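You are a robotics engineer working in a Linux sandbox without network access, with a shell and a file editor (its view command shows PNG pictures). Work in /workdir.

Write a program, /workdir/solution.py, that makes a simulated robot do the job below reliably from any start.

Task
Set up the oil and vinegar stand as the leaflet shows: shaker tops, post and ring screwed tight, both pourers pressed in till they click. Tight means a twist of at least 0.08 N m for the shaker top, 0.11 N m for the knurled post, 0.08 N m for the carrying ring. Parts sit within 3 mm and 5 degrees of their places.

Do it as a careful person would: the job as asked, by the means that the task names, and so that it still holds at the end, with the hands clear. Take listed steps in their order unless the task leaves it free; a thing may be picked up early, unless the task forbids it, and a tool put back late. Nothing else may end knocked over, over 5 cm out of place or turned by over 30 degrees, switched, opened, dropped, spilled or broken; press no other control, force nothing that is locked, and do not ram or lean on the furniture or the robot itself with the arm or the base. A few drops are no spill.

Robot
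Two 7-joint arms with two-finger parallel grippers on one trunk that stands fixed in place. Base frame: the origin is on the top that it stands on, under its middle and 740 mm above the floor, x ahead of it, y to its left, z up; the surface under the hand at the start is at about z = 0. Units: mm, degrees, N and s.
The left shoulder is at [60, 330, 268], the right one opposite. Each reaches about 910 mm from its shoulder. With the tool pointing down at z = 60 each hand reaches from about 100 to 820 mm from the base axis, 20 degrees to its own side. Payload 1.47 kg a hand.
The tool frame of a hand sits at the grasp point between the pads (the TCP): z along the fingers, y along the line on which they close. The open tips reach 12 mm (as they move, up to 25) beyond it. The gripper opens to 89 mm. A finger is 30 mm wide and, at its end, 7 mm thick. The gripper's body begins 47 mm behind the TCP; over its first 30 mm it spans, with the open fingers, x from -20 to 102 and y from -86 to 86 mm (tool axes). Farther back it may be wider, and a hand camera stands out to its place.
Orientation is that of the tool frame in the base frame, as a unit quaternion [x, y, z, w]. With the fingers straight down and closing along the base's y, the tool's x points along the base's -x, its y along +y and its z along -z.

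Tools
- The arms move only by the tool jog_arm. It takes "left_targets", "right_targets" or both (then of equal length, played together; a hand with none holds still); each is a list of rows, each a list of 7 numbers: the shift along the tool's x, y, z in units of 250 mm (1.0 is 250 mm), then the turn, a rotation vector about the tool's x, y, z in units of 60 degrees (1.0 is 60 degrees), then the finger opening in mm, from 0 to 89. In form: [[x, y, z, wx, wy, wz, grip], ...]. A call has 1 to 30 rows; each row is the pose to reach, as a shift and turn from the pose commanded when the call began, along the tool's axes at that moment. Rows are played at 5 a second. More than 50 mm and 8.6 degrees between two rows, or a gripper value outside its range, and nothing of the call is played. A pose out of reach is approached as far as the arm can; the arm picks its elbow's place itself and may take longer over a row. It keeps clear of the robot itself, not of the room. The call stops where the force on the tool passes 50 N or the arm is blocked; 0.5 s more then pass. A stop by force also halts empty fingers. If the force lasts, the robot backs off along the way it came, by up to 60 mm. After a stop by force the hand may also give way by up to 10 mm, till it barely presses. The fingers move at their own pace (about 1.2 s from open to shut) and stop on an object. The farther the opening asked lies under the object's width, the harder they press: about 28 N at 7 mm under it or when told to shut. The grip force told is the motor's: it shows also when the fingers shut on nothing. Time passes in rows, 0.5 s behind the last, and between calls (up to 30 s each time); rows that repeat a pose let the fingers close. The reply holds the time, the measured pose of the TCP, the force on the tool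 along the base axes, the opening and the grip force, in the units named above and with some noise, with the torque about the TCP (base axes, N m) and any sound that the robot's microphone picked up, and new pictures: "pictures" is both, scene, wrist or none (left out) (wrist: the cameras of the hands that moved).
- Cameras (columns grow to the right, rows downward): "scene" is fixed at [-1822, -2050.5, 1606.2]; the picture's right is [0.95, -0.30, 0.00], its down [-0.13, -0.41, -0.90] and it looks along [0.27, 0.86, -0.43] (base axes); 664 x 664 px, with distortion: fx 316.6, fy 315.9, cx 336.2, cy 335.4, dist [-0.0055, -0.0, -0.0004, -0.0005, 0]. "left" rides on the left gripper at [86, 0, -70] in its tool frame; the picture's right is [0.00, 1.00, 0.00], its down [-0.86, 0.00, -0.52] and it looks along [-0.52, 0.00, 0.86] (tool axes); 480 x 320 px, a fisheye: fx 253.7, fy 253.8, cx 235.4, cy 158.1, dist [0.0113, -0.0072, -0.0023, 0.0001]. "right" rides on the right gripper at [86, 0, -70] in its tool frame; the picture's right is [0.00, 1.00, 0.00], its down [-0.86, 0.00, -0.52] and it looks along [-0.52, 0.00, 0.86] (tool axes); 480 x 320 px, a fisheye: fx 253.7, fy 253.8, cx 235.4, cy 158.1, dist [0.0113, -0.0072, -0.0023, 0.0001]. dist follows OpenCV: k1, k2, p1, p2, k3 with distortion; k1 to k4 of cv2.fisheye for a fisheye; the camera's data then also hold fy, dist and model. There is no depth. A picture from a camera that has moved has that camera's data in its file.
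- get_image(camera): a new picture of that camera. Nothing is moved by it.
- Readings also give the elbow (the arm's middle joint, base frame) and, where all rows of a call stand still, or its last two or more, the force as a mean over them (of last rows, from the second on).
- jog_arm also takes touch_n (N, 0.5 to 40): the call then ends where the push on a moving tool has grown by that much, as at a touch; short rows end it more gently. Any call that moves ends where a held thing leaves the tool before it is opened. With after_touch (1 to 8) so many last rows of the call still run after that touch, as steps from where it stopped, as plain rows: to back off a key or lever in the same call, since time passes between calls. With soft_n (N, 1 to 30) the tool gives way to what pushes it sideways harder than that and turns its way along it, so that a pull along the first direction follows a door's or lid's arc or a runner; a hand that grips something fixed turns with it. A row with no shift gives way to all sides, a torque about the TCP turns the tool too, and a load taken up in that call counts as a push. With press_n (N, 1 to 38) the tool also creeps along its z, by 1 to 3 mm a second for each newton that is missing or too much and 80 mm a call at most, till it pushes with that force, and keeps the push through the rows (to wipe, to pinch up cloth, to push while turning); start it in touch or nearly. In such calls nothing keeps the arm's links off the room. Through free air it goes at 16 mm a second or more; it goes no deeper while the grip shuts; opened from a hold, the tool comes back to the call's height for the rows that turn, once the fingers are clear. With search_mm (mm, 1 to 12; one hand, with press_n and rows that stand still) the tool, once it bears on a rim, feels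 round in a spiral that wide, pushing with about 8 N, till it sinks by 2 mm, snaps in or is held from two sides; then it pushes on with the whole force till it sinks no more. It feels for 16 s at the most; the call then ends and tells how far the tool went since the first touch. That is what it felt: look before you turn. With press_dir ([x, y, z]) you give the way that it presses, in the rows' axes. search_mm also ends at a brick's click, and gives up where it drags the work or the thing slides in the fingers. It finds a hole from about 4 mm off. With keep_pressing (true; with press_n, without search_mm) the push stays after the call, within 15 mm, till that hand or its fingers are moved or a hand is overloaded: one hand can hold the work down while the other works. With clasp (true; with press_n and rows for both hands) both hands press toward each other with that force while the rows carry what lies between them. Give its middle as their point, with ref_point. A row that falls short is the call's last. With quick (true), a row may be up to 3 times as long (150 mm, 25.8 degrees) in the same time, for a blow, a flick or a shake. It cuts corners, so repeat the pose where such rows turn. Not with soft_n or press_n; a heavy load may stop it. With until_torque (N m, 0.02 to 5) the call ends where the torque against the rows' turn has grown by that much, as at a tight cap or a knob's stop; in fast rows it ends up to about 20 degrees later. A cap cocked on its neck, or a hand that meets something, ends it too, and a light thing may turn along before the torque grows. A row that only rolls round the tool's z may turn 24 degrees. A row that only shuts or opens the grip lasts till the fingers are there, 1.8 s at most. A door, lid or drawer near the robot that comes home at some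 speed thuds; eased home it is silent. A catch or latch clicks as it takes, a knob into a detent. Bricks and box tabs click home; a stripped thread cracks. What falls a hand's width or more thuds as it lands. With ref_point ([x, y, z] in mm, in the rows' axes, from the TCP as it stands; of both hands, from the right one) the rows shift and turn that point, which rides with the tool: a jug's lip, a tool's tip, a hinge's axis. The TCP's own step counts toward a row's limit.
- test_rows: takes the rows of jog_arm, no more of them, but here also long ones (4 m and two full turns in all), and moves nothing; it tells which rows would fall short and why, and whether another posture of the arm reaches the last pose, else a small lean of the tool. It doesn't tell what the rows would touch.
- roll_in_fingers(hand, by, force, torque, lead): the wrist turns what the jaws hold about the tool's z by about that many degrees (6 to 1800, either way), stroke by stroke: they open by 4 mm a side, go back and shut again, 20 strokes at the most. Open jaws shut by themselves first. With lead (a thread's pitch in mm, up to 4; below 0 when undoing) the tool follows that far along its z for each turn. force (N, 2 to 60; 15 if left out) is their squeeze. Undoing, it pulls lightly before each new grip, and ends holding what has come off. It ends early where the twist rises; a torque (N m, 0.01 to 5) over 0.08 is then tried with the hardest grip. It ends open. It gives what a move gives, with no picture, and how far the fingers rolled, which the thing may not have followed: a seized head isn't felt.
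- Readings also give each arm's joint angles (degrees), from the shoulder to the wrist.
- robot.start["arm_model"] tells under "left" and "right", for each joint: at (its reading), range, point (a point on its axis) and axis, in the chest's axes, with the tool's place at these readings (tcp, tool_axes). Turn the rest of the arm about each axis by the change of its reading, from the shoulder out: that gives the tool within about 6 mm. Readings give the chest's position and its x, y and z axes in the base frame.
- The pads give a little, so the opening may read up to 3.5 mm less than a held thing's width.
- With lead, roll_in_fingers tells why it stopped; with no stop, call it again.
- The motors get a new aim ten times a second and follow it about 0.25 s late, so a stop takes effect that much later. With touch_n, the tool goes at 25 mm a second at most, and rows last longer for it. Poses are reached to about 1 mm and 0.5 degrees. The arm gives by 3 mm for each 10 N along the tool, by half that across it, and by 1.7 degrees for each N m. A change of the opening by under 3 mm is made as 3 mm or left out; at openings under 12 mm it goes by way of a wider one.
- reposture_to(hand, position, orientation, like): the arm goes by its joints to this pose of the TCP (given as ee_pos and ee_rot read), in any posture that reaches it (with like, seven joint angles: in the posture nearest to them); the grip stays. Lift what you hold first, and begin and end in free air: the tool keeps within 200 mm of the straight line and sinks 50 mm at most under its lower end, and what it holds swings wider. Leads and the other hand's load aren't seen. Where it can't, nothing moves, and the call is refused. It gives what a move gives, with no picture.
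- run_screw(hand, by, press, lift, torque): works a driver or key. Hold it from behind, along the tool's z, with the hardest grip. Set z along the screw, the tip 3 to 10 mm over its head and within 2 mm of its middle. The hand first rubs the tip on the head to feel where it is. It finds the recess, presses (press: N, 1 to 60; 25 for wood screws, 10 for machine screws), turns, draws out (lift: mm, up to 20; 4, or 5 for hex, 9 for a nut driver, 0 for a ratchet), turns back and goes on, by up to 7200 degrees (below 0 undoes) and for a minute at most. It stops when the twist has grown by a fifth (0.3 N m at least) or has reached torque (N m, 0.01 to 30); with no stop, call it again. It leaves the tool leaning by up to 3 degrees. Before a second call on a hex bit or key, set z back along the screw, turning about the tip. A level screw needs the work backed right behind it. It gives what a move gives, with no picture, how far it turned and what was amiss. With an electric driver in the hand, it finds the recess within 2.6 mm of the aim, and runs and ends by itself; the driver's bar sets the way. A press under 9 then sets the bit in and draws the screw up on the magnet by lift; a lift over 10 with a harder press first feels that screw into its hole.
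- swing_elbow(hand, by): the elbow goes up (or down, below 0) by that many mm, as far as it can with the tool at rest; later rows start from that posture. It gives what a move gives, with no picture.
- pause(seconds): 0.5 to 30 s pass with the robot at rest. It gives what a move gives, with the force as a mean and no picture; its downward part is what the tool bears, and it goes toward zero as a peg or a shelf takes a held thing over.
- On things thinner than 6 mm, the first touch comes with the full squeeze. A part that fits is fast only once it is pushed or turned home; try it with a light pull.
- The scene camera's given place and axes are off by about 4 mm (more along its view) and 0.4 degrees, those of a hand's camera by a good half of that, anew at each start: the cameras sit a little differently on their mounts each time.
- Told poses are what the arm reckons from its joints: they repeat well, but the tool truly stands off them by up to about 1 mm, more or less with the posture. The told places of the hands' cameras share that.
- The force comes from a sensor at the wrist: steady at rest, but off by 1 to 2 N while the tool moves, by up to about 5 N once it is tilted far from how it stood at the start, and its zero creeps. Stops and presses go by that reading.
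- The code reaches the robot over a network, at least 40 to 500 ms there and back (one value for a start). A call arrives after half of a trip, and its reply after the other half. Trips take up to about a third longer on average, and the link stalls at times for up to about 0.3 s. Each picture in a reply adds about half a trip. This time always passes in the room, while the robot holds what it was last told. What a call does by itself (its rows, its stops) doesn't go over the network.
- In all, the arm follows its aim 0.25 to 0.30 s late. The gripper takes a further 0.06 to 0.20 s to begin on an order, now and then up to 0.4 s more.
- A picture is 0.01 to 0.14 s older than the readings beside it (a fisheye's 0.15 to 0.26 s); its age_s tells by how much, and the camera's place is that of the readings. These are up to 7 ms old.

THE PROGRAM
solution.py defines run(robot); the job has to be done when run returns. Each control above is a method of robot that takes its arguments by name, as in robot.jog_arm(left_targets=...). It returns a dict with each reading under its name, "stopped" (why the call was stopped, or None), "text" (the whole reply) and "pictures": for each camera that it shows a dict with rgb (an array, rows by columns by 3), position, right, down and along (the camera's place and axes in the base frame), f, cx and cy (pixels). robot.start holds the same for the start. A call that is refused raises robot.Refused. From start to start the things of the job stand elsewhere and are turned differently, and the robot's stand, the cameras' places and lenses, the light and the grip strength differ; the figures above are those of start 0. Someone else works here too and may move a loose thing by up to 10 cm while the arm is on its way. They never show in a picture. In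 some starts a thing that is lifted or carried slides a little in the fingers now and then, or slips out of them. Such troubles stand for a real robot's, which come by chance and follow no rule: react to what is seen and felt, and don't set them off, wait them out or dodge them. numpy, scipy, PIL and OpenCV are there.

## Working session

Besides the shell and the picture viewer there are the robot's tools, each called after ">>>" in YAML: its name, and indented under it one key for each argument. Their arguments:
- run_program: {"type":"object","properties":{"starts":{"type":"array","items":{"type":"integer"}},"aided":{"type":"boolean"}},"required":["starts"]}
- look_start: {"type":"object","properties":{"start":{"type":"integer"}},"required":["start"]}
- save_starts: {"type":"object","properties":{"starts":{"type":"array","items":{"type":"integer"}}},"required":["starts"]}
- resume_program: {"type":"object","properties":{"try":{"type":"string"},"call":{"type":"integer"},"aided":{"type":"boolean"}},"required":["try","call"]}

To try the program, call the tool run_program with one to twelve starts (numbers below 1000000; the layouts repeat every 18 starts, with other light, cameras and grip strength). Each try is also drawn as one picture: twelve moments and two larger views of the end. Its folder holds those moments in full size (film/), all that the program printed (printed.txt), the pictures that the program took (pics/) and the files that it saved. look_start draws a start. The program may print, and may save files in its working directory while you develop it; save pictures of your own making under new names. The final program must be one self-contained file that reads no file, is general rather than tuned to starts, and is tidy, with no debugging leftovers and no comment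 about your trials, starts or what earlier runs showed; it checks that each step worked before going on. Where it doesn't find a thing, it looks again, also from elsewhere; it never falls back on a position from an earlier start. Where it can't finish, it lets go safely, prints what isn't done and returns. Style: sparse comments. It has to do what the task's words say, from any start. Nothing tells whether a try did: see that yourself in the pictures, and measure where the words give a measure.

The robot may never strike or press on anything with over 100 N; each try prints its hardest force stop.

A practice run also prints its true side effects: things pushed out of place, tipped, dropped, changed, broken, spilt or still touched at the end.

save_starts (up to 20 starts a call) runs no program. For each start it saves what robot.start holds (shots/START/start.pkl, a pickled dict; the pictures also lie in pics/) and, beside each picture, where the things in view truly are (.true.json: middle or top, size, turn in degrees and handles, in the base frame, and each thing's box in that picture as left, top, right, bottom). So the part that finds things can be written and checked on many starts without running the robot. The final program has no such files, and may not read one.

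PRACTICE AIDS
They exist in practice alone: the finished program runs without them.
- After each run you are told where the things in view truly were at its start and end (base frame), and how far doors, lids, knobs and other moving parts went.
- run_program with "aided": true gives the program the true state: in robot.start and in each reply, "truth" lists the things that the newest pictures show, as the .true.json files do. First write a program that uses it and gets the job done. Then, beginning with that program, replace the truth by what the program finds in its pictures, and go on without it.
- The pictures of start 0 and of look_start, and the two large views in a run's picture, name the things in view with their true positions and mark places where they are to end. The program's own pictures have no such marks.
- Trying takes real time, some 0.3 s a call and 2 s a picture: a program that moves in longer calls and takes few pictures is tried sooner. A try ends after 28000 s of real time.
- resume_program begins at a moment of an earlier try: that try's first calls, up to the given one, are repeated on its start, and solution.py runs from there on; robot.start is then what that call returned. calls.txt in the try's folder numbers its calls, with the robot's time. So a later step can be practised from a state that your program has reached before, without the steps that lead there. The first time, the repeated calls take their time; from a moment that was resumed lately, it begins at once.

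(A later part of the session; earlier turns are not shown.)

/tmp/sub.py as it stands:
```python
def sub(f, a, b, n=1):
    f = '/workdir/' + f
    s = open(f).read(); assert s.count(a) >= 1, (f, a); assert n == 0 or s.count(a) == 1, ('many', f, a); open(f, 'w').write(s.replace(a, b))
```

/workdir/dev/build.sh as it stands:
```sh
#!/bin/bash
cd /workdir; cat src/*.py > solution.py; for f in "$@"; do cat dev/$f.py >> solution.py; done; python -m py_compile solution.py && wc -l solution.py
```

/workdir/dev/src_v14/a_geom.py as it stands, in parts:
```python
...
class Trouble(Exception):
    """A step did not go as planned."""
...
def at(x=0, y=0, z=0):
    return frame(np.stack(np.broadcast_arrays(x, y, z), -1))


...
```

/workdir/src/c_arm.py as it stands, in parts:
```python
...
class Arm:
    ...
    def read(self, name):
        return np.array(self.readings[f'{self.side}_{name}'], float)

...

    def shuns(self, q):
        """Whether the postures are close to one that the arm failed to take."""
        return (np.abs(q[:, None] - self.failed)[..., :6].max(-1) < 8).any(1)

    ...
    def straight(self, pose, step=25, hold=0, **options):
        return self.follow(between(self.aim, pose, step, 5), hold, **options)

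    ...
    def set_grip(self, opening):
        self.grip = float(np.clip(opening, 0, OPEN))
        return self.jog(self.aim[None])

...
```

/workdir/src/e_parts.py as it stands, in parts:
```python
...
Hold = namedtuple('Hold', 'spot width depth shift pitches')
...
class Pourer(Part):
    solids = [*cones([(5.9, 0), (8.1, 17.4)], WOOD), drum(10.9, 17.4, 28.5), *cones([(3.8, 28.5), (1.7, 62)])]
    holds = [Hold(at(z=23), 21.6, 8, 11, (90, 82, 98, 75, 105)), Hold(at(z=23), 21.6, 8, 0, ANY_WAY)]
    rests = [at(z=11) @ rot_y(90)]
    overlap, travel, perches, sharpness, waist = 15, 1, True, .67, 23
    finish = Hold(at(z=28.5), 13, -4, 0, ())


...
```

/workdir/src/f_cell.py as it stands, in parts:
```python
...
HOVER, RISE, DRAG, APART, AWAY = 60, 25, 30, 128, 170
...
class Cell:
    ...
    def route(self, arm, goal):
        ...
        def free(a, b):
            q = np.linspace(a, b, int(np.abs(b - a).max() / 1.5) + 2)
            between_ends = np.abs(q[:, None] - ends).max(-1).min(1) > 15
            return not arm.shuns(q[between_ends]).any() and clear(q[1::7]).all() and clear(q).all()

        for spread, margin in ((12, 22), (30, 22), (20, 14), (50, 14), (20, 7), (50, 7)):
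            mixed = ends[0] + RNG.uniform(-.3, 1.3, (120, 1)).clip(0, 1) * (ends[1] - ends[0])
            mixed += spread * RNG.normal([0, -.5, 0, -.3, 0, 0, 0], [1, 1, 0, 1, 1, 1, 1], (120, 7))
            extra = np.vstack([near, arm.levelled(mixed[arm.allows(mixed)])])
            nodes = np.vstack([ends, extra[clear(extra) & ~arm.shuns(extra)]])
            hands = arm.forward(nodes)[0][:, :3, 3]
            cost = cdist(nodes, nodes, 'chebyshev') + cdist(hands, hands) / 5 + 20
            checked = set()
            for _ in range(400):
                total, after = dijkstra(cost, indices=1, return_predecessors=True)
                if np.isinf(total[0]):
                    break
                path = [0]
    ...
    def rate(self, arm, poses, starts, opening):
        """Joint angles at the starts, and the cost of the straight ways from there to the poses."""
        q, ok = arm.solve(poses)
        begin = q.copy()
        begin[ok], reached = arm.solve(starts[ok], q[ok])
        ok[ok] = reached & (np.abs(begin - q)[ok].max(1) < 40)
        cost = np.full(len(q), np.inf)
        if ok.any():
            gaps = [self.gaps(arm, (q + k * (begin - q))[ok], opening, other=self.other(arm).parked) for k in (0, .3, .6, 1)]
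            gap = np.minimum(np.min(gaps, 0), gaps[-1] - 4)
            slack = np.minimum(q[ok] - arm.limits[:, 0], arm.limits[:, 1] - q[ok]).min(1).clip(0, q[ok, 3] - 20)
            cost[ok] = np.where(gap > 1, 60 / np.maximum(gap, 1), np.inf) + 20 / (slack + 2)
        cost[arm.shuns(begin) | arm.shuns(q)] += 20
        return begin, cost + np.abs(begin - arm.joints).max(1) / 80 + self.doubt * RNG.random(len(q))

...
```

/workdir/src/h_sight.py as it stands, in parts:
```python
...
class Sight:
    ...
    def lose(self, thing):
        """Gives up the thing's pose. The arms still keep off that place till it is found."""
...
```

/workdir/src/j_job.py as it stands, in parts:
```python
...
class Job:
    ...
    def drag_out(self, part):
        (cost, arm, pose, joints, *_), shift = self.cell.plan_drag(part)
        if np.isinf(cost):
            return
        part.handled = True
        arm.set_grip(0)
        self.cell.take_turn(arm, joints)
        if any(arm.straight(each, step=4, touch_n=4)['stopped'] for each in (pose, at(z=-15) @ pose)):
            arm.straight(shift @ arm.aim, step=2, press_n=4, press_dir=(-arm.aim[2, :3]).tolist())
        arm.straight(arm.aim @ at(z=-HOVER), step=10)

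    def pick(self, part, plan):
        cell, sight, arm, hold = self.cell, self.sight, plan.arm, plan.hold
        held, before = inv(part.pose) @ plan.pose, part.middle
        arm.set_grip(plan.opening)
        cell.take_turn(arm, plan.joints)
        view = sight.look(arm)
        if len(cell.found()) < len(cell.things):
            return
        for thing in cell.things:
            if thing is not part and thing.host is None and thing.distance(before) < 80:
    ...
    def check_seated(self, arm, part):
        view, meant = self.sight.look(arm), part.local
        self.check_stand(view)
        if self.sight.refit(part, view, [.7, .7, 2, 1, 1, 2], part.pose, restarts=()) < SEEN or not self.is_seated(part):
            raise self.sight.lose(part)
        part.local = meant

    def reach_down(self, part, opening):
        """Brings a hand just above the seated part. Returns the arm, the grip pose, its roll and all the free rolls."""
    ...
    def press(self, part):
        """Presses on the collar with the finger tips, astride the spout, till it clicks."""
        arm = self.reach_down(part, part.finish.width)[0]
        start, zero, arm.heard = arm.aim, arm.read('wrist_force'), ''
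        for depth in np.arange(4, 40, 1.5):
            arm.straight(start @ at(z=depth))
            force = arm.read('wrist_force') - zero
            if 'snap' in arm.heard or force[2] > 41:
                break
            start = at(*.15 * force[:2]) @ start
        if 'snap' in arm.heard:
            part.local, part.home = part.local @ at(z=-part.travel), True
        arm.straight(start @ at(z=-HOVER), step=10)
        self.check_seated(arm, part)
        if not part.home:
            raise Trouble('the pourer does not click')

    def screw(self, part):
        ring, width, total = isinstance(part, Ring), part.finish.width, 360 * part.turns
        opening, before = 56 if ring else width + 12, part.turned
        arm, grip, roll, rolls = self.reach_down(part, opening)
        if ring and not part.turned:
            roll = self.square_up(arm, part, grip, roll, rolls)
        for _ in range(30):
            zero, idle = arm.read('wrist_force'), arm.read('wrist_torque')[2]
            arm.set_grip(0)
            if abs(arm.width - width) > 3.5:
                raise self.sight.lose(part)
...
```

```bash
cd /workdir && python - <<'EOF'
exec(open('/tmp/sub.py').read())
sub('src/j_job.py', '''        """Presses on the collar with the finger tips, astride the spout, till it clicks."""
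        arm = self.reach_down(part, part.finish.width)[0]
        start, zero, arm.heard = arm.aim, arm.read('wrist_force'), ''
''', '''        """Presses on the collar with the finger tips, shut on the spout, till it clicks."""
        arm = self.reach_down(part, part.finish.width + 6)[0]
        start, zero, arm.heard = arm.aim, arm.read('wrist_force'), ''
        arm.straight(start @ at(z=3))
        self.grip_on(arm, part, part.finish)
''')
sub('src/j_job.py', '''        arm.straight(start @ at(z=-HOVER), step=10)
        self.check_seated(arm, part)
        if not part.home:
            raise Trouble('the pourer''', '''        arm.straight(arm.pose, step=5)
        arm.set_grip(30)
        arm.straight(arm.aim @ at(z=-HOVER), step=10)
        self.check_seated(arm, part)
        if not part.home:
            raise Trouble('the pourer''')
sub('src/j_job.py', '''        arm.set_grip(0)
        if abs(arm.width - hold.width) > 3.5:
            raise sight.lose(part)
''', '''        self.grip_on(arm, part, hold)
''')
sub('src/j_job.py', '''            arm.set_grip(0)
            if abs(arm.width - width) > 3.5:
                raise self.sight.lose(part)
''', '''            self.grip_on(arm, part, part.finish)
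''')
sub('src/j_job.py', '''    def pick(self, part, plan):
''', '''    def grip_on(self, arm, part, hold):
        arm.set_grip(0)
        if abs(arm.width - hold.width) > 3.5:
            raise self.sight.lose(part)

    def pick(self, part, plan):
''')
sub('src/e_parts.py', 'Hold(at(z=28.5), 13, -4, 0, ())', 'Hold(at(z=28.5), 7.6, -4, 0, ())')
sub('src/c_arm.py', '''    def shuns(self, q):
        """Whether the postures are close to one that the arm failed to take."""
        return (np.abs(q[:, None] - self.failed)[..., :6].max(-1) < 8).any(1)''', '''    def failures(self, q):
        """How often the arm failed to take a posture close to each of these."""
        return (np.abs(q[:, None] - self.failed)[..., :6].max(-1) < 8).sum(1)''')
sub('src/f_cell.py', 'not arm.shuns(q[between_ends]).any()', 'not arm.failures(q[between_ends]).any()')
sub('src/f_cell.py', '& ~arm.shuns(extra)]', '& (arm.failures(extra) == 0)]')
sub('src/f_cell.py', 'cost[arm.shuns(begin) | arm.shuns(q)] += 20', 'cost += 20 * np.maximum(arm.failures(begin), arm.failures(q))')
EOF
grep -n "shuns" src/*.py; grep -n "REFUSED" -A1 runs/092_start119/log.txt | cut -c1-260 | head -40; cat src/h_sight.py
```

```text
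src/h_sight.py:207:            ok &= ~arm.shuns(q)
288:  REFUSED reposture_to [41.  6.  2. 97.  0. 82.  2.] [ 76.  25.   0. 106.   1.  56.   3.] [ 184. -176.   87.]
289-reposture_to was refused: it found no way there; nothing moved
--
291:  REFUSED reposture_to [41.  6.  2. 97.  0. 81.  2.] [ 76.  25.   0. 106.   1.  56.   3.] [ 184. -176.   87.]
292-reposture_to was refused: it found no way there; nothing moved
--
294:  REFUSED reposture_to [41.  6.  2. 97.  0. 81.  2.] [ 76.  25.   0. 106.   1.  56.   3.] [ 184. -176.   87.]
295-reposture_to was refused: it found no way there; nothing moved
--
297:  REFUSED reposture_to [41.  6.  2. 97.  0. 81.  2.] [ 76.  25.   0. 106.   1.  56.   3.] [ 184. -176.   87.]
298-reposture_to was refused: it found no way there; nothing moved
--
300:  REFUSED reposture_to [41.  6.  2. 97.  0. 81.  2.] [ 76.  25.   0. 106.   1.  56.   3.] [ 184. -176.   87.]
301-reposture_to was refused: it found no way there; nothing moved
--
335:  REFUSED reposture_to [ 40. -29.   1. 175.   7.  41.  22.] [ 11. -31.   1. 156.  47.  84. -98.] [ 227. -115.  224.]
336-reposture_to was refused: it found no way there; nothing moved
# ---------------------------------------------------------------- looking

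SPOTS = np.mgrid[-60:900:40, -700:720:40, 0:1].reshape(3, -1).T
SEEN, CLEAR, SURE = .42, .66, .7  # shares of a thing's edges that show in the pictures
MEMORY, NEAR = 20, 450


def quality(view, points, things):
    """How well the view shows the points, from 0 to 1."""
    uv, ways = view.project(points), points - view.eye
    hidden = view.sample(view.covered(things).astype(np.float32), uv.reshape(-1, len(SPOTS), 2)).reshape(uv.shape[:-1])
    return view.inside(uv, 15) * (1 - hidden) * np.clip((720 - length(ways)) / 300, .03, 1)


def around(centre, spread):
    weights = np.exp(-(length(SPOTS - centre * [1, 1, 0]) / spread) ** 2 / 2) + 1e-9
    return weights / weights.sum()


def best_of(options):
    return max(options, key=lambda option: option[0], default=(0, None))


ANYWHERE = around(np.array([350, 0, 0]), 330)


class Sight:
    """Takes pictures and keeps the poses of the cell's things up to date."""

    def __init__(self, cell):
        self.cell = cell
        self.told = {arm: inv(arm.pose) @ told_pose(cell.readings['pictures'][arm.side]) for arm in cell.arms}
        self.mounts, self.finger_views, self.last = {}, {arm: [] for arm in cell.arms}, {}
        self.evidence, self.prior, self.seen = [], ANYWHERE, np.zeros(len(SPOTS))
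        for arm in cell.arms:
            self.take_in(arm, cell.readings['pictures'][arm.side])

    def calibrate(self, arm, picture):
        """Finds where the camera truly sits from the outline of the open fingers."""
        views, trials = self.finger_views[arm], [Thing('fingers', FINGER_ENDS, at()) for _ in range(3)]
        views.append(View(picture, self.told[arm]))
        fingers = best_of((fit(each, views, [2, 2, 3.5, .2, .2, .2], self.told[arm]), each) for each in trials)[1]
        self.mounts[arm] = inv(fingers.pose) @ self.told[arm]

    def take_in(self, arm, picture):
        if arm not in self.mounts or arm.width > OPEN - 1 and len(self.finger_views[arm]) < 5:
            self.calibrate(arm, picture)
        blockers = [Thing('hand', hand_solids(arm.width), arm.pose), self.cell.trunk]
        for each in self.cell.arms:
            centres, radii = each.balls(each.joints[None], each.width)
            solids = [drum(r, z - r, z + r, WHITE, x, y) for (x, y, z), r in zip(centres[0], radii)]
            blockers.append(Thing('arm', solids[:14] if each is arm else solids, at()))
        self.last[arm] = View(picture, arm.pose @ self.mounts[arm], blockers)
        return self.last[arm]

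    def look(self, arm):
        """Takes a picture, and gives up the loose things that it shows to be gone."""
        arm.call('pause', seconds=.5)
        view = self.take_in(arm, arm.robot.get_image(camera=arm.side)['pictures'][arm.side])
        view.evidence = Evidence(view, self.cell.found())
        for thing in view.evidence.doubtful:
            if thing.host is None and thing.pose is not None and length(thing.middle - view.eye) < NEAR:
                if self.refit(thing, view, [3, 3, 0, 0, 0, 3]) < SEEN - .1:
                    self.lose(thing)
        return view

    def lose(self, thing):
        """Gives up the thing's pose. The arms still keep off that place till it is found."""
        self.cell.last_places += [Thing(each.name, each.hull, each.pose) for each in self.cell.found()
                                  if each.place_on(thing) is not None and not isinstance(each.host, Arm)]
        self.prior = around(thing.middle, 80) + .2 * around(thing.middle, 250) + .05 * ANYWHERE
        self.evidence, self.seen, thing.last_seen = [], 0 * self.seen, thing.middle
        thing.host = thing.local = None
        return Trouble(f'the {thing.name} is not where it was')

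    def refit(self, thing, view, sigma, pivot=None, restarts=(at(),), wider=None):
        """Corrects the pose of the thing, with all that it carries; if it shows poorly, also from the restarts (moves
        in the base frame) with a wider sigma. Returns how well it showed, NaN if it is out of sight."""
        whole, others = self.cell.assembly(thing)
        before, best = thing.pose, fit(whole, [view], sigma, pivot, others)
        merit, pose, middle = best, whole.pose, whole.middle
        for move in restarts if best < CLEAR else ():
            whole.pose = move @ before
            support = fit(whole, [view], wider or np.multiply(sigma, 3), None if pivot is None else move @ pivot, others)
            penalty = .05 + .01 * min(length(whole.middle - middle), 20)
            if support - penalty > merit:
                best, merit, pose = support, support - penalty, whole.pose
        thing.pose = pose if best > SEEN else before
        return best

    def verify(self, thing, pose, evidence, lean):
        """A pose near to this one and how well the thing's edges show there; 0 unless its marks show bare table."""
        whole, others = self.cell.assembly(thing)
        whole.pose, turn = pose, 300 / length(whole.high - whole.low)
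        views = [each.view for each in evidence[-5:]]
        support = fit(whole, views, [3, 3, 3 * lean, turn * lean, turn * lean, turn], others=others)
        good = support > thing.sharpness and sum(each.bare_share(whole) > .6 for each in self.evidence[-10:]) < len(evidence)
        for mark in apply(whole.pose, whole.shell[whole.hull[:, 8] == TABLE]):
            if good and max(np.mean(each.lookup(each.view.project(mark), TABLE) > .2) for each in self.evidence) < .4:
                self.attend(thing, whole.pose, mark[0])
                good = False
        pose, thing.local = whole.pose, None
        return support if good else 0, pose

    def adopt(self, thing, support, pose):
        if support:
            thing.local = pose
            for each in self.evidence:
                each.explain(thing)
        return support > 0

    def attend(self, thing, pose, place):
        """Keeps a pose in mind for the next picture, and draws that toward the place."""
        thing.hunches = [pose, *thing.hunches[:2]]
        self.prior = np.maximum(self.prior, .2 * around(place, 50))

    def judge(self, thing, poses, lean):
        """The best of the poses that two pictures agree on. A place that only one shows is marked for another look."""
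        whole, options = self.cell.assembly(thing)[0], []
        for pose in poses:
            scores = np.array([each.likeness(whole, pose[None])[0] for each in self.evidence])
            if (scores > .35).sum() > 1:
                evidence = [self.evidence[i] for i in np.nonzero(scores > .25)[0]]
                support, pose = self.verify(thing, pose, evidence, lean)
                options.append((support, pose))
                if thing.handled and pose[2, 2] < .9:
                    options.append(self.verify(thing, pose @ thing.end_for_end, evidence, lean))
            elif scores.max() > .45:
                self.attend(thing, pose, pose[:3, 3])
        return best_of(options)

    def detect(self, thing, source, lean):
        """Sets the thing's pose if it is found. A weak or distant match counts only after more pictures."""
        whole, ground = self.cell.assembly(thing)[0], self.cell.ground(thing)

        def possible(points):
            sunk = np.mean((ground.depth(points) > 2) & (points[..., 2] > 0), -1)
            return self.cell.on_table(points, front=thing.front).all(-1) & (sunk < .3) & (points[..., 2].min(-1) < 45)

        poses, thing.hunches = thing.hunches, []
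        for rest in thing.rests if thing.handled or len(self.evidence) == MEMORY else thing.rests[:1]:
            poses = [*candidates(whole, source, self.evidence[-10:], rest, possible, ground if lean else None), *poses]
        support, pose = self.judge(thing, poses, lean)
        if thing.handled and 0 < support < CLEAR:
            support, pose = best_of([(support, pose), self.judge(thing, ground.settle(whole, shaken(whole, pose)), True)])
        distant = support and lean and min(length(each.view.eye - pose[:3, 3]) for each in self.evidence) > NEAR
        if distant or 0 < support < CLEAR - .015 * (len(self.evidence) - 2):
            self.attend(thing, pose, pose[:3, 3])
            return False
        return self.adopt(thing, support, pose)

    def search_stand(self, part):
        """Tries the part on its seat, then anywhere on the stand, where its material may not stand out."""
        if part.base.pose is None:
            return False
        seat = part.base.pose @ part.seat @ at(z=part.travel / 2)
        place = seat[:3, 3]
        self.prior = np.maximum(self.prior, .2 * around(place, 50))
        near = [each for each in self.evidence
                if length(each.view.eye - place) < NEAR and each.view.inside(each.view.project(place), 20)][-4:]
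        if len(near) < 2 or near[-1] is not self.evidence[-1]:
            return False
        best = seated = best_of(self.verify(part, seat @ rot_z(spin), near, True) for spin in part.guises)
        if seated[0] < SURE and len(near) > 2:
            places, views = [place, part.last_seen, self.cell.table[:3, 3]], [each.view for each in near]
            poses = tumbled(part, place, places, views, self.cell.found(), self.cell.ground(part))
            best = best_of([seated, *(self.verify(part, pose, near, True) for pose in poses)])
            part.hunches = [best[1], *part.hunches]
        lenient = len(self.evidence) > 7 and isinstance(part, Shaker)
        return best[0] >= SURE - .1 * lenient and self.adopt(part, *best)

    def turn_over(self, top, view):
        """Corrects how a shaker top lies, and tells if that changes much. Its outline suits many poses,
        but mostly it lies flat, and its holes tell one end from the other."""
        axis, sigma = top.pose[:3, 2], [4, 4, 0, 0, 0, 6]
        support, tilted, foot = self.refit(top, view, sigma), top.pose, top.middle * (1 - UP)
        if abs(axis[2]) > .97:
            top.pose = frame(top.middle) @ righting(axis * axis[2]) @ frame(-top.middle) @ tilted
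        else:
            top.pose = frame(foot + self.cell.ground(top).depth(foot) * UP) @ top.rests[-1]
            if not self.refit(top, view, sigma) > max(SEEN, support - .08):
                top.pose = tilted
        facing = unit(view.eye - top.middle) @ top.pose[:3, 2]
        near_end = (top.pose if facing > 0 else top.pose @ top.end_for_end) @ at(z=16)
        others = [*view.blockers, *self.cell.assembly(top)[1]]
        hidden = any(thing.hides(apply(near_end, 5 * round_about(5, 4)), view.eye).any() for thing in others)
        if abs(facing) > .5 and not hidden and shows_holes(view, near_end) != (facing > 0):
            top.pose = top.pose @ top.end_for_end
        return angle_between(axis, top.pose[:3, 2]) > 14

    def best_view(self):
        """The arm and joint angles that show the most of what is needed for the least travel."""
        cell, n, options = self.cell, 400, []
        need = self.prior * .3 ** self.seen * np.where(cell.on_table(SPOTS, 30), 1, .02 if cell.table is not None else .2)
        loaded = [arm for arm in cell.arms if arm.load]
        for arm in loaded or cell.arms:
            if cell.table is None:
                places = RNG.uniform([270, -130, 350], [400, 130, 420], (n, 3))
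            else:
                places = SPOTS[RNG.choice(len(need), n, p=need / need.sum())] + RNG.normal([0, 0, 290], [130, 130, 60], (n, 3))
            upright = loaded and arm.load.spills
            turns = at(*-arm.pose[:3, 3]) @ arm.pose if upright else pointing_down(0, RNG.uniform(-25, 10, n))
            poses = frame(places) @ rot_z(RNG.uniform(0, 360, n)) @ turns
            q, ok = arm.solve(poses)
            ok &= places[:, 0] > 100
            ok[ok] = cell.gaps(arm, q[ok], OPEN, arm.load_balls(), cell.other(arm).parked) > 30
            ok &= ~arm.shuns(q)
            q, poses, view = q[ok], poses[ok] @ self.mounts[arm], copy(self.last[arm])
            if not len(q):
                continue
            hand = view.blockers[0]
            held = [Thing(arm.load.name, arm.load.hull, hand.pose @ arm.load.local)] if loaded else []
            seen = quality(view, apply(view.pose @ inv(poses), SPOTS), [hand, *held])
            effort = 200 + np.abs(q - arm.joints).max(1) + np.abs(cell.other(arm).joints - cell.other(arm).parked).max()
            for i in np.argsort(-seen @ need / effort)[:12]:
                view.pose = poses[i]
                options.append((seen[i] * (quality(view, SPOTS, [cell.trunk, *cell.found()]) > 0) @ need / effort[i], arm, q[i]))
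        if not options:
            raise Trouble('no place to look from')
        return best_of(options)[1:]

    def look_round(self):
        for arm in self.cell.arms:
            self.cell.rise(arm)
        arm, joints = self.best_view()
        if arm.load is None and arm.grip < OPEN:
            arm.set_grip(OPEN)
        self.cell.take_turn(arm, joints)
        return self.look(arm)

    def study(self, view):
        cell = self.cell
        self.evidence = [*self.evidence[1 - MEMORY:], view.evidence]
        self.seen += quality(view, SPOTS, [*view.blockers, *cell.found()])
        awaited = set()
        for thing in cell.things:
            # A part is not looked for while a larger one of its material is missing, whose foot might pass for it.
            if thing.local is not None or len(self.evidence) < 2 or awaited & set(thing.skin_kinds):
                continue
            leans = (False, True)[:1 + (isinstance(thing, Part) and len(self.evidence) > (3 if thing.handled else 15))]
            tasks = [(source, lean) for lean in leans for source in self.evidence[::-1] if (thing, lean) not in source.searched]
            for source, lean in tasks:
                source.searched.add((thing, lean))
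            if not (thing.handled and self.search_stand(thing)):
                any(self.detect(thing, *task) for task in tasks)
            if cell.table is None:
                if thing.local is None:
                    return
                cell.set_table(thing.pose)
            if thing.local is None and isinstance(thing, Part):
                awaited |= set(thing.skin_kinds)

    def search(self):
        """Looks from place to place till all things are found."""
        cell = self.cell
        for _ in range(20):
            missing = [thing for thing in cell.things if thing.local is None]
            cell.floor = max([0] + [min(cell.assembly(thing)[0].high[2], 265) for thing in missing])
            if not missing:
                cell.last_places = []
                return
            self.study(self.look_round())
        self.seen /= 2
        raise Trouble('not found: ' + ', '.join(thing.name for thing in missing))
```

```bash
cd /workdir && python - <<'EOF'
exec(open('/tmp/sub.py').read())
sub('src/h_sight.py', 'ok &= ~arm.shuns(q)', 'ok &= arm.failures(q) == 0')
sub('src/j_job.py', '''        ring, width, total = isinstance(part, Ring), part.finish.width, 360 * part.turns
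        opening, before = 56 if ring else width + 12, part.turned''', '''        ring, total = isinstance(part, Ring), 360 * part.turns
        opening, before = 56 if ring else part.finish.width + 12, part.turned''')
EOF
grep -n "shuns" src/*.py; dev/build.sh; python -m pyflakes solution.py 2>&1 | head; dev/build.sh aid
```

```text
1908 solution.py
python3.13: No module named pyflakes
2010 solution.py
```

>>> run_program:
  starts: [118,119]
  aided: true

```text
start 118: the program ran to its end; ended at 769 s after 407 calls; force stops 0; side effects: none; picture: runs/094_start118/film.png
truly, at the start (base frame, mm): salt shaker middle [380.0, 238.0, 29.0], turned 57.0 degrees; pepper shaker middle [378.0, 175.0, 29.0], turned -9.0 degrees; oil bottle middle [182.0, 106.0, 58.0], turned -152.0 degrees; vinegar bottle middle [455.0, -25.0, 58.0], turned -63.0 degrees; shaker top middle [183.0, -311.0, 9.0], turned -91.0 degrees; shaker top middle [386.0, -230.0, 9.0], turned 155.0 degrees; knurled post middle [290.0, -259.0, 75.0], turned -86.0 degrees; carrying ring middle [160.0, -128.0, 7.0], turned -135.0 degrees; pourer middle [491.0, -430.0, 11.0], turned 135.0 degrees; pourer middle [438.0, -123.0, 11.0], turned -177.0 degrees; leaflet middle [620.0, -136.0, 133.0], turned -93.0 degrees; fittings block middle [294.0, -319.0, 10.0], turned -86.0 degrees; marble plinth middle [305.0, -50.0, 20.0], turned -90.0 degrees; water glass middle [695.0, -570.0, 45.0], turned -65.0 degrees
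truly, at the end (base frame, mm): salt shaker middle [270.0, -5.0, 49.0], turned -1.0 degrees; pepper shaker middle [269.0, -95.0, 49.0], turned -91.0 degrees; oil bottle middle [337.0, 7.0, 78.0], turned -135.0 degrees; vinegar bottle middle [336.0, -108.0, 78.0], turned -178.0 degrees; shaker top middle [269.0, -95.0, 77.0], turned 114.0 degrees; shaker top middle [270.0, -5.0, 77.0], turned 23.0 degrees; knurled post middle [318.0, -50.0, 90.0], turned -59.0 degrees; carrying ring middle [318.0, -50.0, 179.0], turned -90.0 degrees; pourer middle [336.0, -108.0, 151.0], turned -64.0 degrees; pourer middle [337.0, 7.0, 151.0], turned 29.0 degrees
52 The stand is set up.
52 cpu 43.74616042

start 119: the program ran to its end; ended at 638 s after 398 calls; force stops 0; side effects: none; picture: runs/094_start119/film.png
truly, at the start (base frame, mm): salt shaker middle [127.0, 136.0, 29.0], turned 157.0 degrees; pepper shaker middle [72.0, 63.0, 29.0], turned -20.0 degrees; oil bottle middle [79.0, -131.0, 58.0], turned 11.0 degrees; vinegar bottle middle [159.0, 243.0, 58.0], turned 97.0 degrees; shaker top middle [523.0, -286.0, 9.0], turned 39.0 degrees; shaker top middle [282.0, -245.0, 9.0], turned -124.0 degrees; knurled post middle [403.0, -113.0, 75.0], turned -45.0 degrees; carrying ring middle [182.0, -162.0, 7.0], turned 18.0 degrees; pourer middle [393.0, -319.0, 11.0], turned -139.0 degrees; pourer middle [317.0, 66.0, 11.0], turned -91.0 degrees; leaflet middle [541.0, 104.0, 133.0], turned -43.0 degrees; fittings block middle [446.0, -155.0, 10.0], turned -45.0 degrees; marble plinth middle [251.0, -32.0, 20.0], turned -45.0 degrees
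truly, at the end (base frame, mm): salt shaker middle [193.0, -25.0, 49.0], turned 135.0 degrees; pepper shaker middle [257.0, -89.0, 49.0], turned -44.0 degrees; oil bottle middle [232.0, 30.0, 78.0], turned 44.0 degrees; vinegar bottle middle [313.0, -51.0, 78.0], turned 118.0 degrees; shaker top middle [193.0, -25.0, 77.0], turned -135.0 degrees; shaker top middle [257.0, -89.0, 77.0], turned 36.0 degrees; knurled post middle [259.0, -23.0, 90.0], turned -65.0 degrees; carrying ring middle [259.0, -23.0, 179.0], turned -47.0 degrees; pourer middle [313.0, -51.0, 151.0], turned -15.0 degrees; pourer middle [232.0, 30.0, 151.0], turned -146.0 degrees
9 dabs pepper shaker 3
48 The stand is set up.
48 cpu 38.753691263
```

```bash
cd /workdir; for s in 118 119; do echo == $s; grep -B5 -A4 snap runs/094_start$s/log.txt | sed 's/q \[[^]]*\]//' | cut -c1-150; done; dev/build.sh; cp solution.py dev/solution_v18.py; awk '{ if (length($0) > m) m = length($0) } END { print m }' solution.py; grep -n "print(\|open(\|truth\|pickle" solution.py; sed -n 1,30p solution.py
```

```text
== 118
  662 l jog1  [337.5   6.5 176. ]  w 7.7 F [-1.4  2.3 10.3] Tz 0.01  
  664 l jog1  [337.6   6.5 176. ]  w 7.7 F [-2.   1.6 11.8] Tz 0.01  
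  665 l jog1  [337.6   6.4 175.9]  w 7.7 F [-1.7  2.1 14.8] Tz 0.01  
  666 l jog1  [337.7   6.2 175.9]  w 7.7 F [-1.9  2.7 16.5] Tz 0.01  
  667 l jog1  [337.8   6.4 175.8]  w 7.7 F [-2.8  1.9 17.9] Tz 0.01  
  668 l jog1  [337.5   6.2 174.8]  w 7.7 F [-2.5  2.8 19.8] Tz 0.02  {'heard': 'snap'}
  670 l jog3  [337.1   6.  174.9]  w 7.7 F [-0.8  1.1  1.9] Tz 0.02  
  671 l jog1  [337.1   5.8 174.9]  w 30.4 F [-0.9  0.4  0.7] Tz 0.01  
  674 l jog7  [337.2   6.4 235.3]  w 30.4 F [-0.8  0.3  0.4] Tz 0.01  
VIEW 46 check_seated left cpu 37
--
  740 r jog1  [ 338.3 -106.5  175.5]  w 7.7 F [-2.3 -0.9 15.2] Tz 0.00  
  741 r jog1  [ 338.5 -106.4  175.5]  w 7.7 F [-2.7 -0.9 17. ] Tz 0.01  
  742 r jog1  [ 338.5 -106.2  175.4]  w 7.7 F [-2.3 -1.6 18.6] Tz 0.00  
  743 r jog1  [ 338.5 -106.3  175.4]  w 7.7 F [-3.  -1.1 21.9] Tz 0.01  
  744 r jog1  [ 338.5 -106.3  175.3]  w 7.7 F [-3.6 -1.7 23.9] Tz 0.01  
  746 r jog1  [ 338.2 -106.1  174.5]  w 7.7 F [-3.8 -2.7 25.7] Tz 0.01  {'heard': 'snap'}
  747 r jog3  [ 337.7 -106.4  174.5]  w 7.7 F [-0.2  0.   1. ] Tz 0.00  
  749 r jog1  [ 337.8 -106.4  174.4]  w 30.4 F [ 0.  -0.1 -0.2] Tz 0.00  
  751 r jog7  [ 337.9 -106.6  234.9]  w 30.4 F [ 0.1 -0.4 -0.3] Tz 0.00  
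VIEW 51 check_seated right cpu 42
== 119
  554 r jog1  [232.2  31.  175.6]  w 7.2 F [-1.2 -1.8 13. ] Tz 0.01  
  555 r jog1  [232.   31.2 175.6]  w 7.2 F [-1.  -2.1 14.8] Tz 0.00  
  556 r jog1  [232.2  31.5 175.8]  w 7.2 F [-1.2 -2.5 18.2] Tz 0.00  
  557 r jog1  [232.1  31.7 175.7]  w 7.2 F [-1.  -2.5 19.4] Tz 0.00  
  558 r jog1  [232.5  32.  175.7]  w 7.2 F [-1.9 -2.7 22.6] Tz 0.00  
  558 r jog1  [232.3  31.8 174.8]  w 7.2 F [-0.6 -3.4 23.2] Tz -0.01  {'heard': 'snap'}
  560 r jog4  [232.6  31.6 174.8]  w 7.2 F [-0.4 -0.1  0.3] Tz 0.00  
  561 r jog1  [232.7  31.7 174.8]  w 30.0 F [-0.2  0.1 -0.8] Tz 0.01  
  563 r jog6  [232.2  30.8 235.4]  w 30.0 F [-0.2  0.4 -1.6] Tz 0.00  
VIEW 41 check_seated right cpu 31
--
  612 r jog1  [313.7 -50.  175.9]  w 7.2 F [-1.  -0.4  8.6] Tz 0.01  
  613 r jog1  [313.9 -49.6 176. ]  w 7.2 F [-1.  -0.8 10.6] Tz 0.00  
  614 r jog1  [314.1 -49.5 176. ]  w 7.2 F [-1.5 -1.4 14.2] Tz 0.00  
  615 r jog1  [313.9 -49.6 175.9]  w 7.2 F [-0.8 -1.5 15.5] Tz 0.00  
  616 r jog1  [314.1 -49.5 175.8]  w 7.2 F [-0.4 -1.3 16.4] Tz 0.01  
  616 r jog1  [315.1 -49.4 174.9]  w 7.2 F [-2.9 -1.  19. ] Tz 0.02  {'heard': 'snap'}
  618 r jog3  [314.4 -49.6 174.9]  w 7.2 F [-0.1  1.1  0.1] Tz 0.00  
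  619 r jog1  [314.9 -48.9 174.8]  w 30.0 F [ 0.1  0.6 -1.1] Tz 0.00  
  621 r jog7  [314.7 -49.8 235. ]  w 30.0 F [ 0.   0.7 -1.2] Tz 0.01  
VIEW 46 check_seated right cpu 35
1908 solution.py
130
1882:            print(trouble)
1904:        print('Not done: ' + ', '.join(undone) if undone else 'The stand is set up.')
"""Sets up the oil and vinegar stand: finds the parts with the hand cameras, then fits them in the leaflet's order."""
from collections import Counter, namedtuple
from copy import copy
from functools import cached_property

import cv2
import numpy as np
from scipy.ndimage import gaussian_filter
from scipy.sparse.csgraph import dijkstra
from scipy.spatial.distance import cdist
from scipy.spatial.transform import Rotation

HANDS = ('left', 'right')
OPEN = 89.0
FRONT, WALL = -390, 490  # the table's edges, from the middle of the stand
UP = np.array([0, 0, 1.])
RNG = np.random.default_rng(0)


class Trouble(Exception):
    """A step did not go as planned."""


# ---------------------------------------------------------------- poses (4 x 4, mm and degrees)

def unit(v):
    return v / (np.linalg.norm(v, axis=-1, keepdims=True) + 1e-12)


def frame(position=(0, 0, 0), turn=(0, 0, 0)):
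```

>>> run_program:
  starts: [124,125,126,127,128,129]

```text
start 124: the program ran to its end; ended at 668 s after 434 calls; force stops 0; side effects: none; picture: runs/095_start124/film.png
truly, at the start (base frame, mm): salt shaker middle [804.0, -127.0, 29.0], turned 159.0 degrees; pepper shaker middle [750.0, -2.0, 29.0], turned -121.0 degrees; oil bottle middle [574.0, 184.0, 58.0], turned 34.0 degrees; vinegar bottle middle [631.0, -97.0, 58.0], turned -83.0 degrees; shaker top middle [506.0, 138.0, 9.0], turned 175.0 degrees; shaker top middle [285.0, -181.0, 9.0], turned -38.0 degrees; knurled post middle [269.0, -56.0, 75.0], turned -179.0 degrees; carrying ring middle [529.0, -140.0, 7.0], turned 77.0 degrees; pourer middle [252.0, 78.0, 11.0], turned -40.0 degrees; pourer middle [443.0, -174.0, 11.0], turned -1.0 degrees; leaflet middle [559.0, -318.0, 133.0], turned 179.0 degrees; marble plinth middle [450.0, -5.0, 20.0], turned -180.0 degrees; fittings block middle [209.0, -57.0, 10.0], turned -179.0 degrees
truly, at the end (base frame, mm): salt shaker middle [495.0, 30.0, 49.0], turned 89.0 degrees; pepper shaker middle [405.0, 31.0, 49.0], turned 1.0 degrees; oil bottle middle [508.0, -36.0, 78.0], turned 72.0 degrees; vinegar bottle middle [392.0, -35.0, 78.0], turned -15.0 degrees; shaker top middle [405.0, 31.0, 77.0], turned -36.0 degrees; shaker top middle [495.0, 30.0, 77.0], turned 149.0 degrees; knurled post middle [450.0, -17.0, 90.0], turned -150.0 degrees; carrying ring middle [450.0, -17.0, 179.0], turned 3.0 degrees; pourer middle [392.0, -35.0, 151.0], turned 108.0 degrees; pourer middle [508.0, -36.0, 151.0], turned 47.0 degrees; leaflet middle [559.0, -318.0, 133.0], turned 179.0 degrees
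The stand is set up.

start 125: the simulator could not run this start; take another

start 126: the program ran to its end; ended at 818 s after 431 calls; force stops 0; side effects: none; picture: runs/095_start126/film.png
truly, at the start (base frame, mm): salt shaker middle [272.0, 148.0, 29.0], turned -31.0 degrees; pepper shaker middle [229.0, -221.0, 29.0], turned 173.0 degrees; oil bottle middle [418.0, 136.0, 58.0], turned -130.0 degrees; vinegar bottle middle [149.0, 120.0, 58.0], turned -165.0 degrees; shaker top middle [257.0, -326.0, 9.0], turned 134.0 degrees; shaker top middle [180.0, -341.0, 9.0], turned -79.0 degrees; knurled post middle [368.0, -246.0, 75.0], turned -91.0 degrees; carrying ring middle [440.0, -21.0, 7.0], turned -56.0 degrees; pourer middle [125.0, -161.0, 11.0], turned 48.0 degrees; fittings block middle [367.0, -306.0, 10.0], turned -91.0 degrees; leaflet middle [635.0, -140.0, 133.0], turned -100.0 degrees; marble plinth middle [305.0, -50.0, 20.0], turned -90.0 degrees; water glass middle [695.0, -570.0, 45.0], turned -65.0 degrees
truly, at the end (base frame, mm): salt shaker middle [270.0, -6.0, 49.0], turned -2.0 degrees; pepper shaker middle [269.0, -95.0, 49.0], turned 179.0 degrees; oil bottle middle [336.0, 8.0, 78.0], turned 147.0 degrees; vinegar bottle middle [336.0, -109.0, 78.0], turned -146.0 degrees; shaker top middle [269.0, -95.0, 77.0], turned -89.0 degrees; shaker top middle [270.0, -6.0, 77.0], turned 98.0 degrees; knurled post middle [318.0, -51.0, 90.0], turned -82.0 degrees; carrying ring middle [318.0, -51.0, 179.0], turned -88.0 degrees; pourer middle [336.0, -109.0, 151.0], turned 15.0 degrees; pourer middle [336.0, 8.0, 151.0], turned 15.0 degrees
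The stand is set up.

start 127: the program ran to its end; ended at 660 s after 417 calls; force stops 0; side effects: none; picture: runs/095_start127/film.png
truly, at the start (base frame, mm): salt shaker middle [241.0, 56.0, 29.0], turned -151.0 degrees; pepper shaker middle [199.0, 108.0, 29.0], turned -60.0 degrees; oil bottle middle [27.0, 148.0, 58.0], turned -20.0 degrees; vinegar bottle middle [143.0, 48.0, 58.0], turned -103.0 degrees; shaker top middle [366.0, -253.0, 9.0], turned -34.0 degrees; shaker top middle [669.0, -63.0, 9.0], turned 92.0 degrees; knurled post middle [494.0, -181.0, 75.0], turned -54.0 degrees; carrying ring middle [208.0, -196.0, 7.0], turned -142.0 degrees; pourer middle [430.0, -17.0, 11.0], turned -145.0 degrees; pourer middle [395.0, -336.0, 11.0], turned 12.0 degrees; leaflet middle [474.0, 191.0, 133.0], turned -51.0 degrees; fittings block middle [530.0, -229.0, 10.0], turned -54.0 degrees; marble plinth middle [322.0, -103.0, 20.0], turned -45.0 degrees
truly, at the end (base frame, mm): salt shaker middle [265.0, -96.0, 49.0], turned -134.0 degrees; pepper shaker middle [328.0, -160.0, 49.0], turned -47.0 degrees; oil bottle middle [302.0, -40.0, 78.0], turned 120.0 degrees; vinegar bottle middle [385.0, -121.0, 78.0], turned 134.0 degrees; shaker top middle [265.0, -96.0, 77.0], turned 113.0 degrees; shaker top middle [328.0, -160.0, 77.0], turned -14.0 degrees; knurled post middle [330.0, -94.0, 90.0], turned -42.0 degrees; carrying ring middle [330.0, -94.0, 179.0], turned -44.0 degrees; pourer middle [302.0, -40.0, 151.0], turned -5.0 degrees; pourer middle [385.0, -121.0, 151.0], turned -25.0 degrees; leaflet middle [474.0, 191.0, 133.0], turned -51.0 degrees
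stopped (right hand): the held thing left the tool; the commanded pose is now the measured one
The stand is set up.

start 128: the program ran to its end; ended at 736 s after 411 calls; force stops 0; side effects: none; picture: runs/095_start128/film.png
truly, at the start (base frame, mm): salt shaker middle [464.0, -151.0, 29.0], turned -47.0 degrees; pepper shaker middle [757.0, 67.0, 29.0], turned -20.0 degrees; oil bottle middle [603.0, 94.0, 58.0], turned 79.0 degrees; vinegar bottle middle [772.0, -163.0, 58.0], turned 92.0 degrees; shaker top middle [320.0, 112.0, 9.0], turned 26.0 degrees; shaker top middle [95.0, 143.0, 9.0], turned -91.0 degrees; knurled post middle [267.0, -93.0, 75.0], turned -172.0 degrees; carrying ring middle [488.0, 142.0, 7.0], turned 97.0 degrees; pourer middle [287.0, -6.0, 11.0], turned 161.0 degrees; pourer middle [232.0, 11.0, 11.0], turned 95.0 degrees; marble plinth middle [450.0, -5.0, 20.0], turned -180.0 degrees; leaflet middle [516.0, -364.0, 133.0], turned -178.0 degrees; fittings block middle [208.0, -101.0, 10.0], turned -172.0 degrees
truly, at the end (base frame, mm): salt shaker middle [495.0, 31.0, 49.0], turned -2.0 degrees; pepper shaker middle [405.0, 31.0, 49.0], turned -89.0 degrees; oil bottle middle [508.0, -35.0, 78.0], turned -77.0 degrees; vinegar bottle middle [392.0, -36.0, 78.0], turned 90.0 degrees; shaker top middle [495.0, 31.0, 77.0], turned 173.0 degrees; shaker top middle [405.0, 31.0, 77.0], turned 79.0 degrees; knurled post middle [450.0, -17.0, 90.0], turned -130.0 degrees; carrying ring middle [450.0, -17.0, 179.0], turned 1.0 degrees; pourer middle [508.0, -35.0, 151.0], turned 45.0 degrees; pourer middle [392.0, -36.0, 151.0], turned -164.0 degrees; leaflet middle [516.0, -364.0, 133.0],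 turned -178.0 degrees
The stand is set up.

start 129: the program ran to its end; ended at 636 s after 410 calls; force stops 0; side effects: none; picture: runs/095_start129/film.png
truly, at the start (base frame, mm): salt shaker middle [440.0, -34.0, 29.0], turned 135.0 degrees; pepper shaker middle [413.0, 78.0, 29.0], turned 157.0 degrees; oil bottle middle [339.0, 270.0, 58.0], turned 158.0 degrees; vinegar bottle middle [395.0, 381.0, 58.0], turned -55.0 degrees; shaker top middle [126.0, -165.0, 9.0], turned -25.0 degrees; shaker top middle [212.0, -271.0, 9.0], turned -120.0 degrees; knurled post middle [358.0, -142.0, 75.0], turned -94.0 degrees; carrying ring middle [172.0, -12.0, 7.0], turned 73.0 degrees; pourer middle [542.0, -191.0, 11.0], turned -102.0 degrees; pourer middle [210.0, -130.0, 11.0], turned 128.0 degrees; leaflet middle [636.0, 133.0, 133.0], turned -92.0 degrees; marble plinth middle [305.0, 50.0, 20.0], turned -90.0 degrees; fittings block middle [353.0, -202.0, 10.0], turned -94.0 degrees
truly, at the end (base frame, mm): salt shaker middle [269.0, 95.0, 49.0], turned -179.0 degrees; pepper shaker middle [269.0, 5.0, 49.0], turned 178.0 degrees; oil bottle middle [335.0, 107.0, 78.0], turned -112.0 degrees; vinegar bottle middle [335.0, -8.0, 78.0], turned -123.0 degrees; shaker top middle [269.0, 95.0, 77.0], turned 166.0 degrees; shaker top middle [269.0, 5.0, 77.0], turned 58.0 degrees; knurled post middle [317.0, 50.0, 90.0], turned -66.0 degrees; carrying ring middle [317.0, 50.0, 179.0], turned 91.0 degrees; pourer middle [335.0, -8.0, 151.0], turned -26.0 degrees; pourer middle [335.0, 107.0, 151.0], turned 62.0 degrees
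the shaker top is not where it was
The stand is set up.
```

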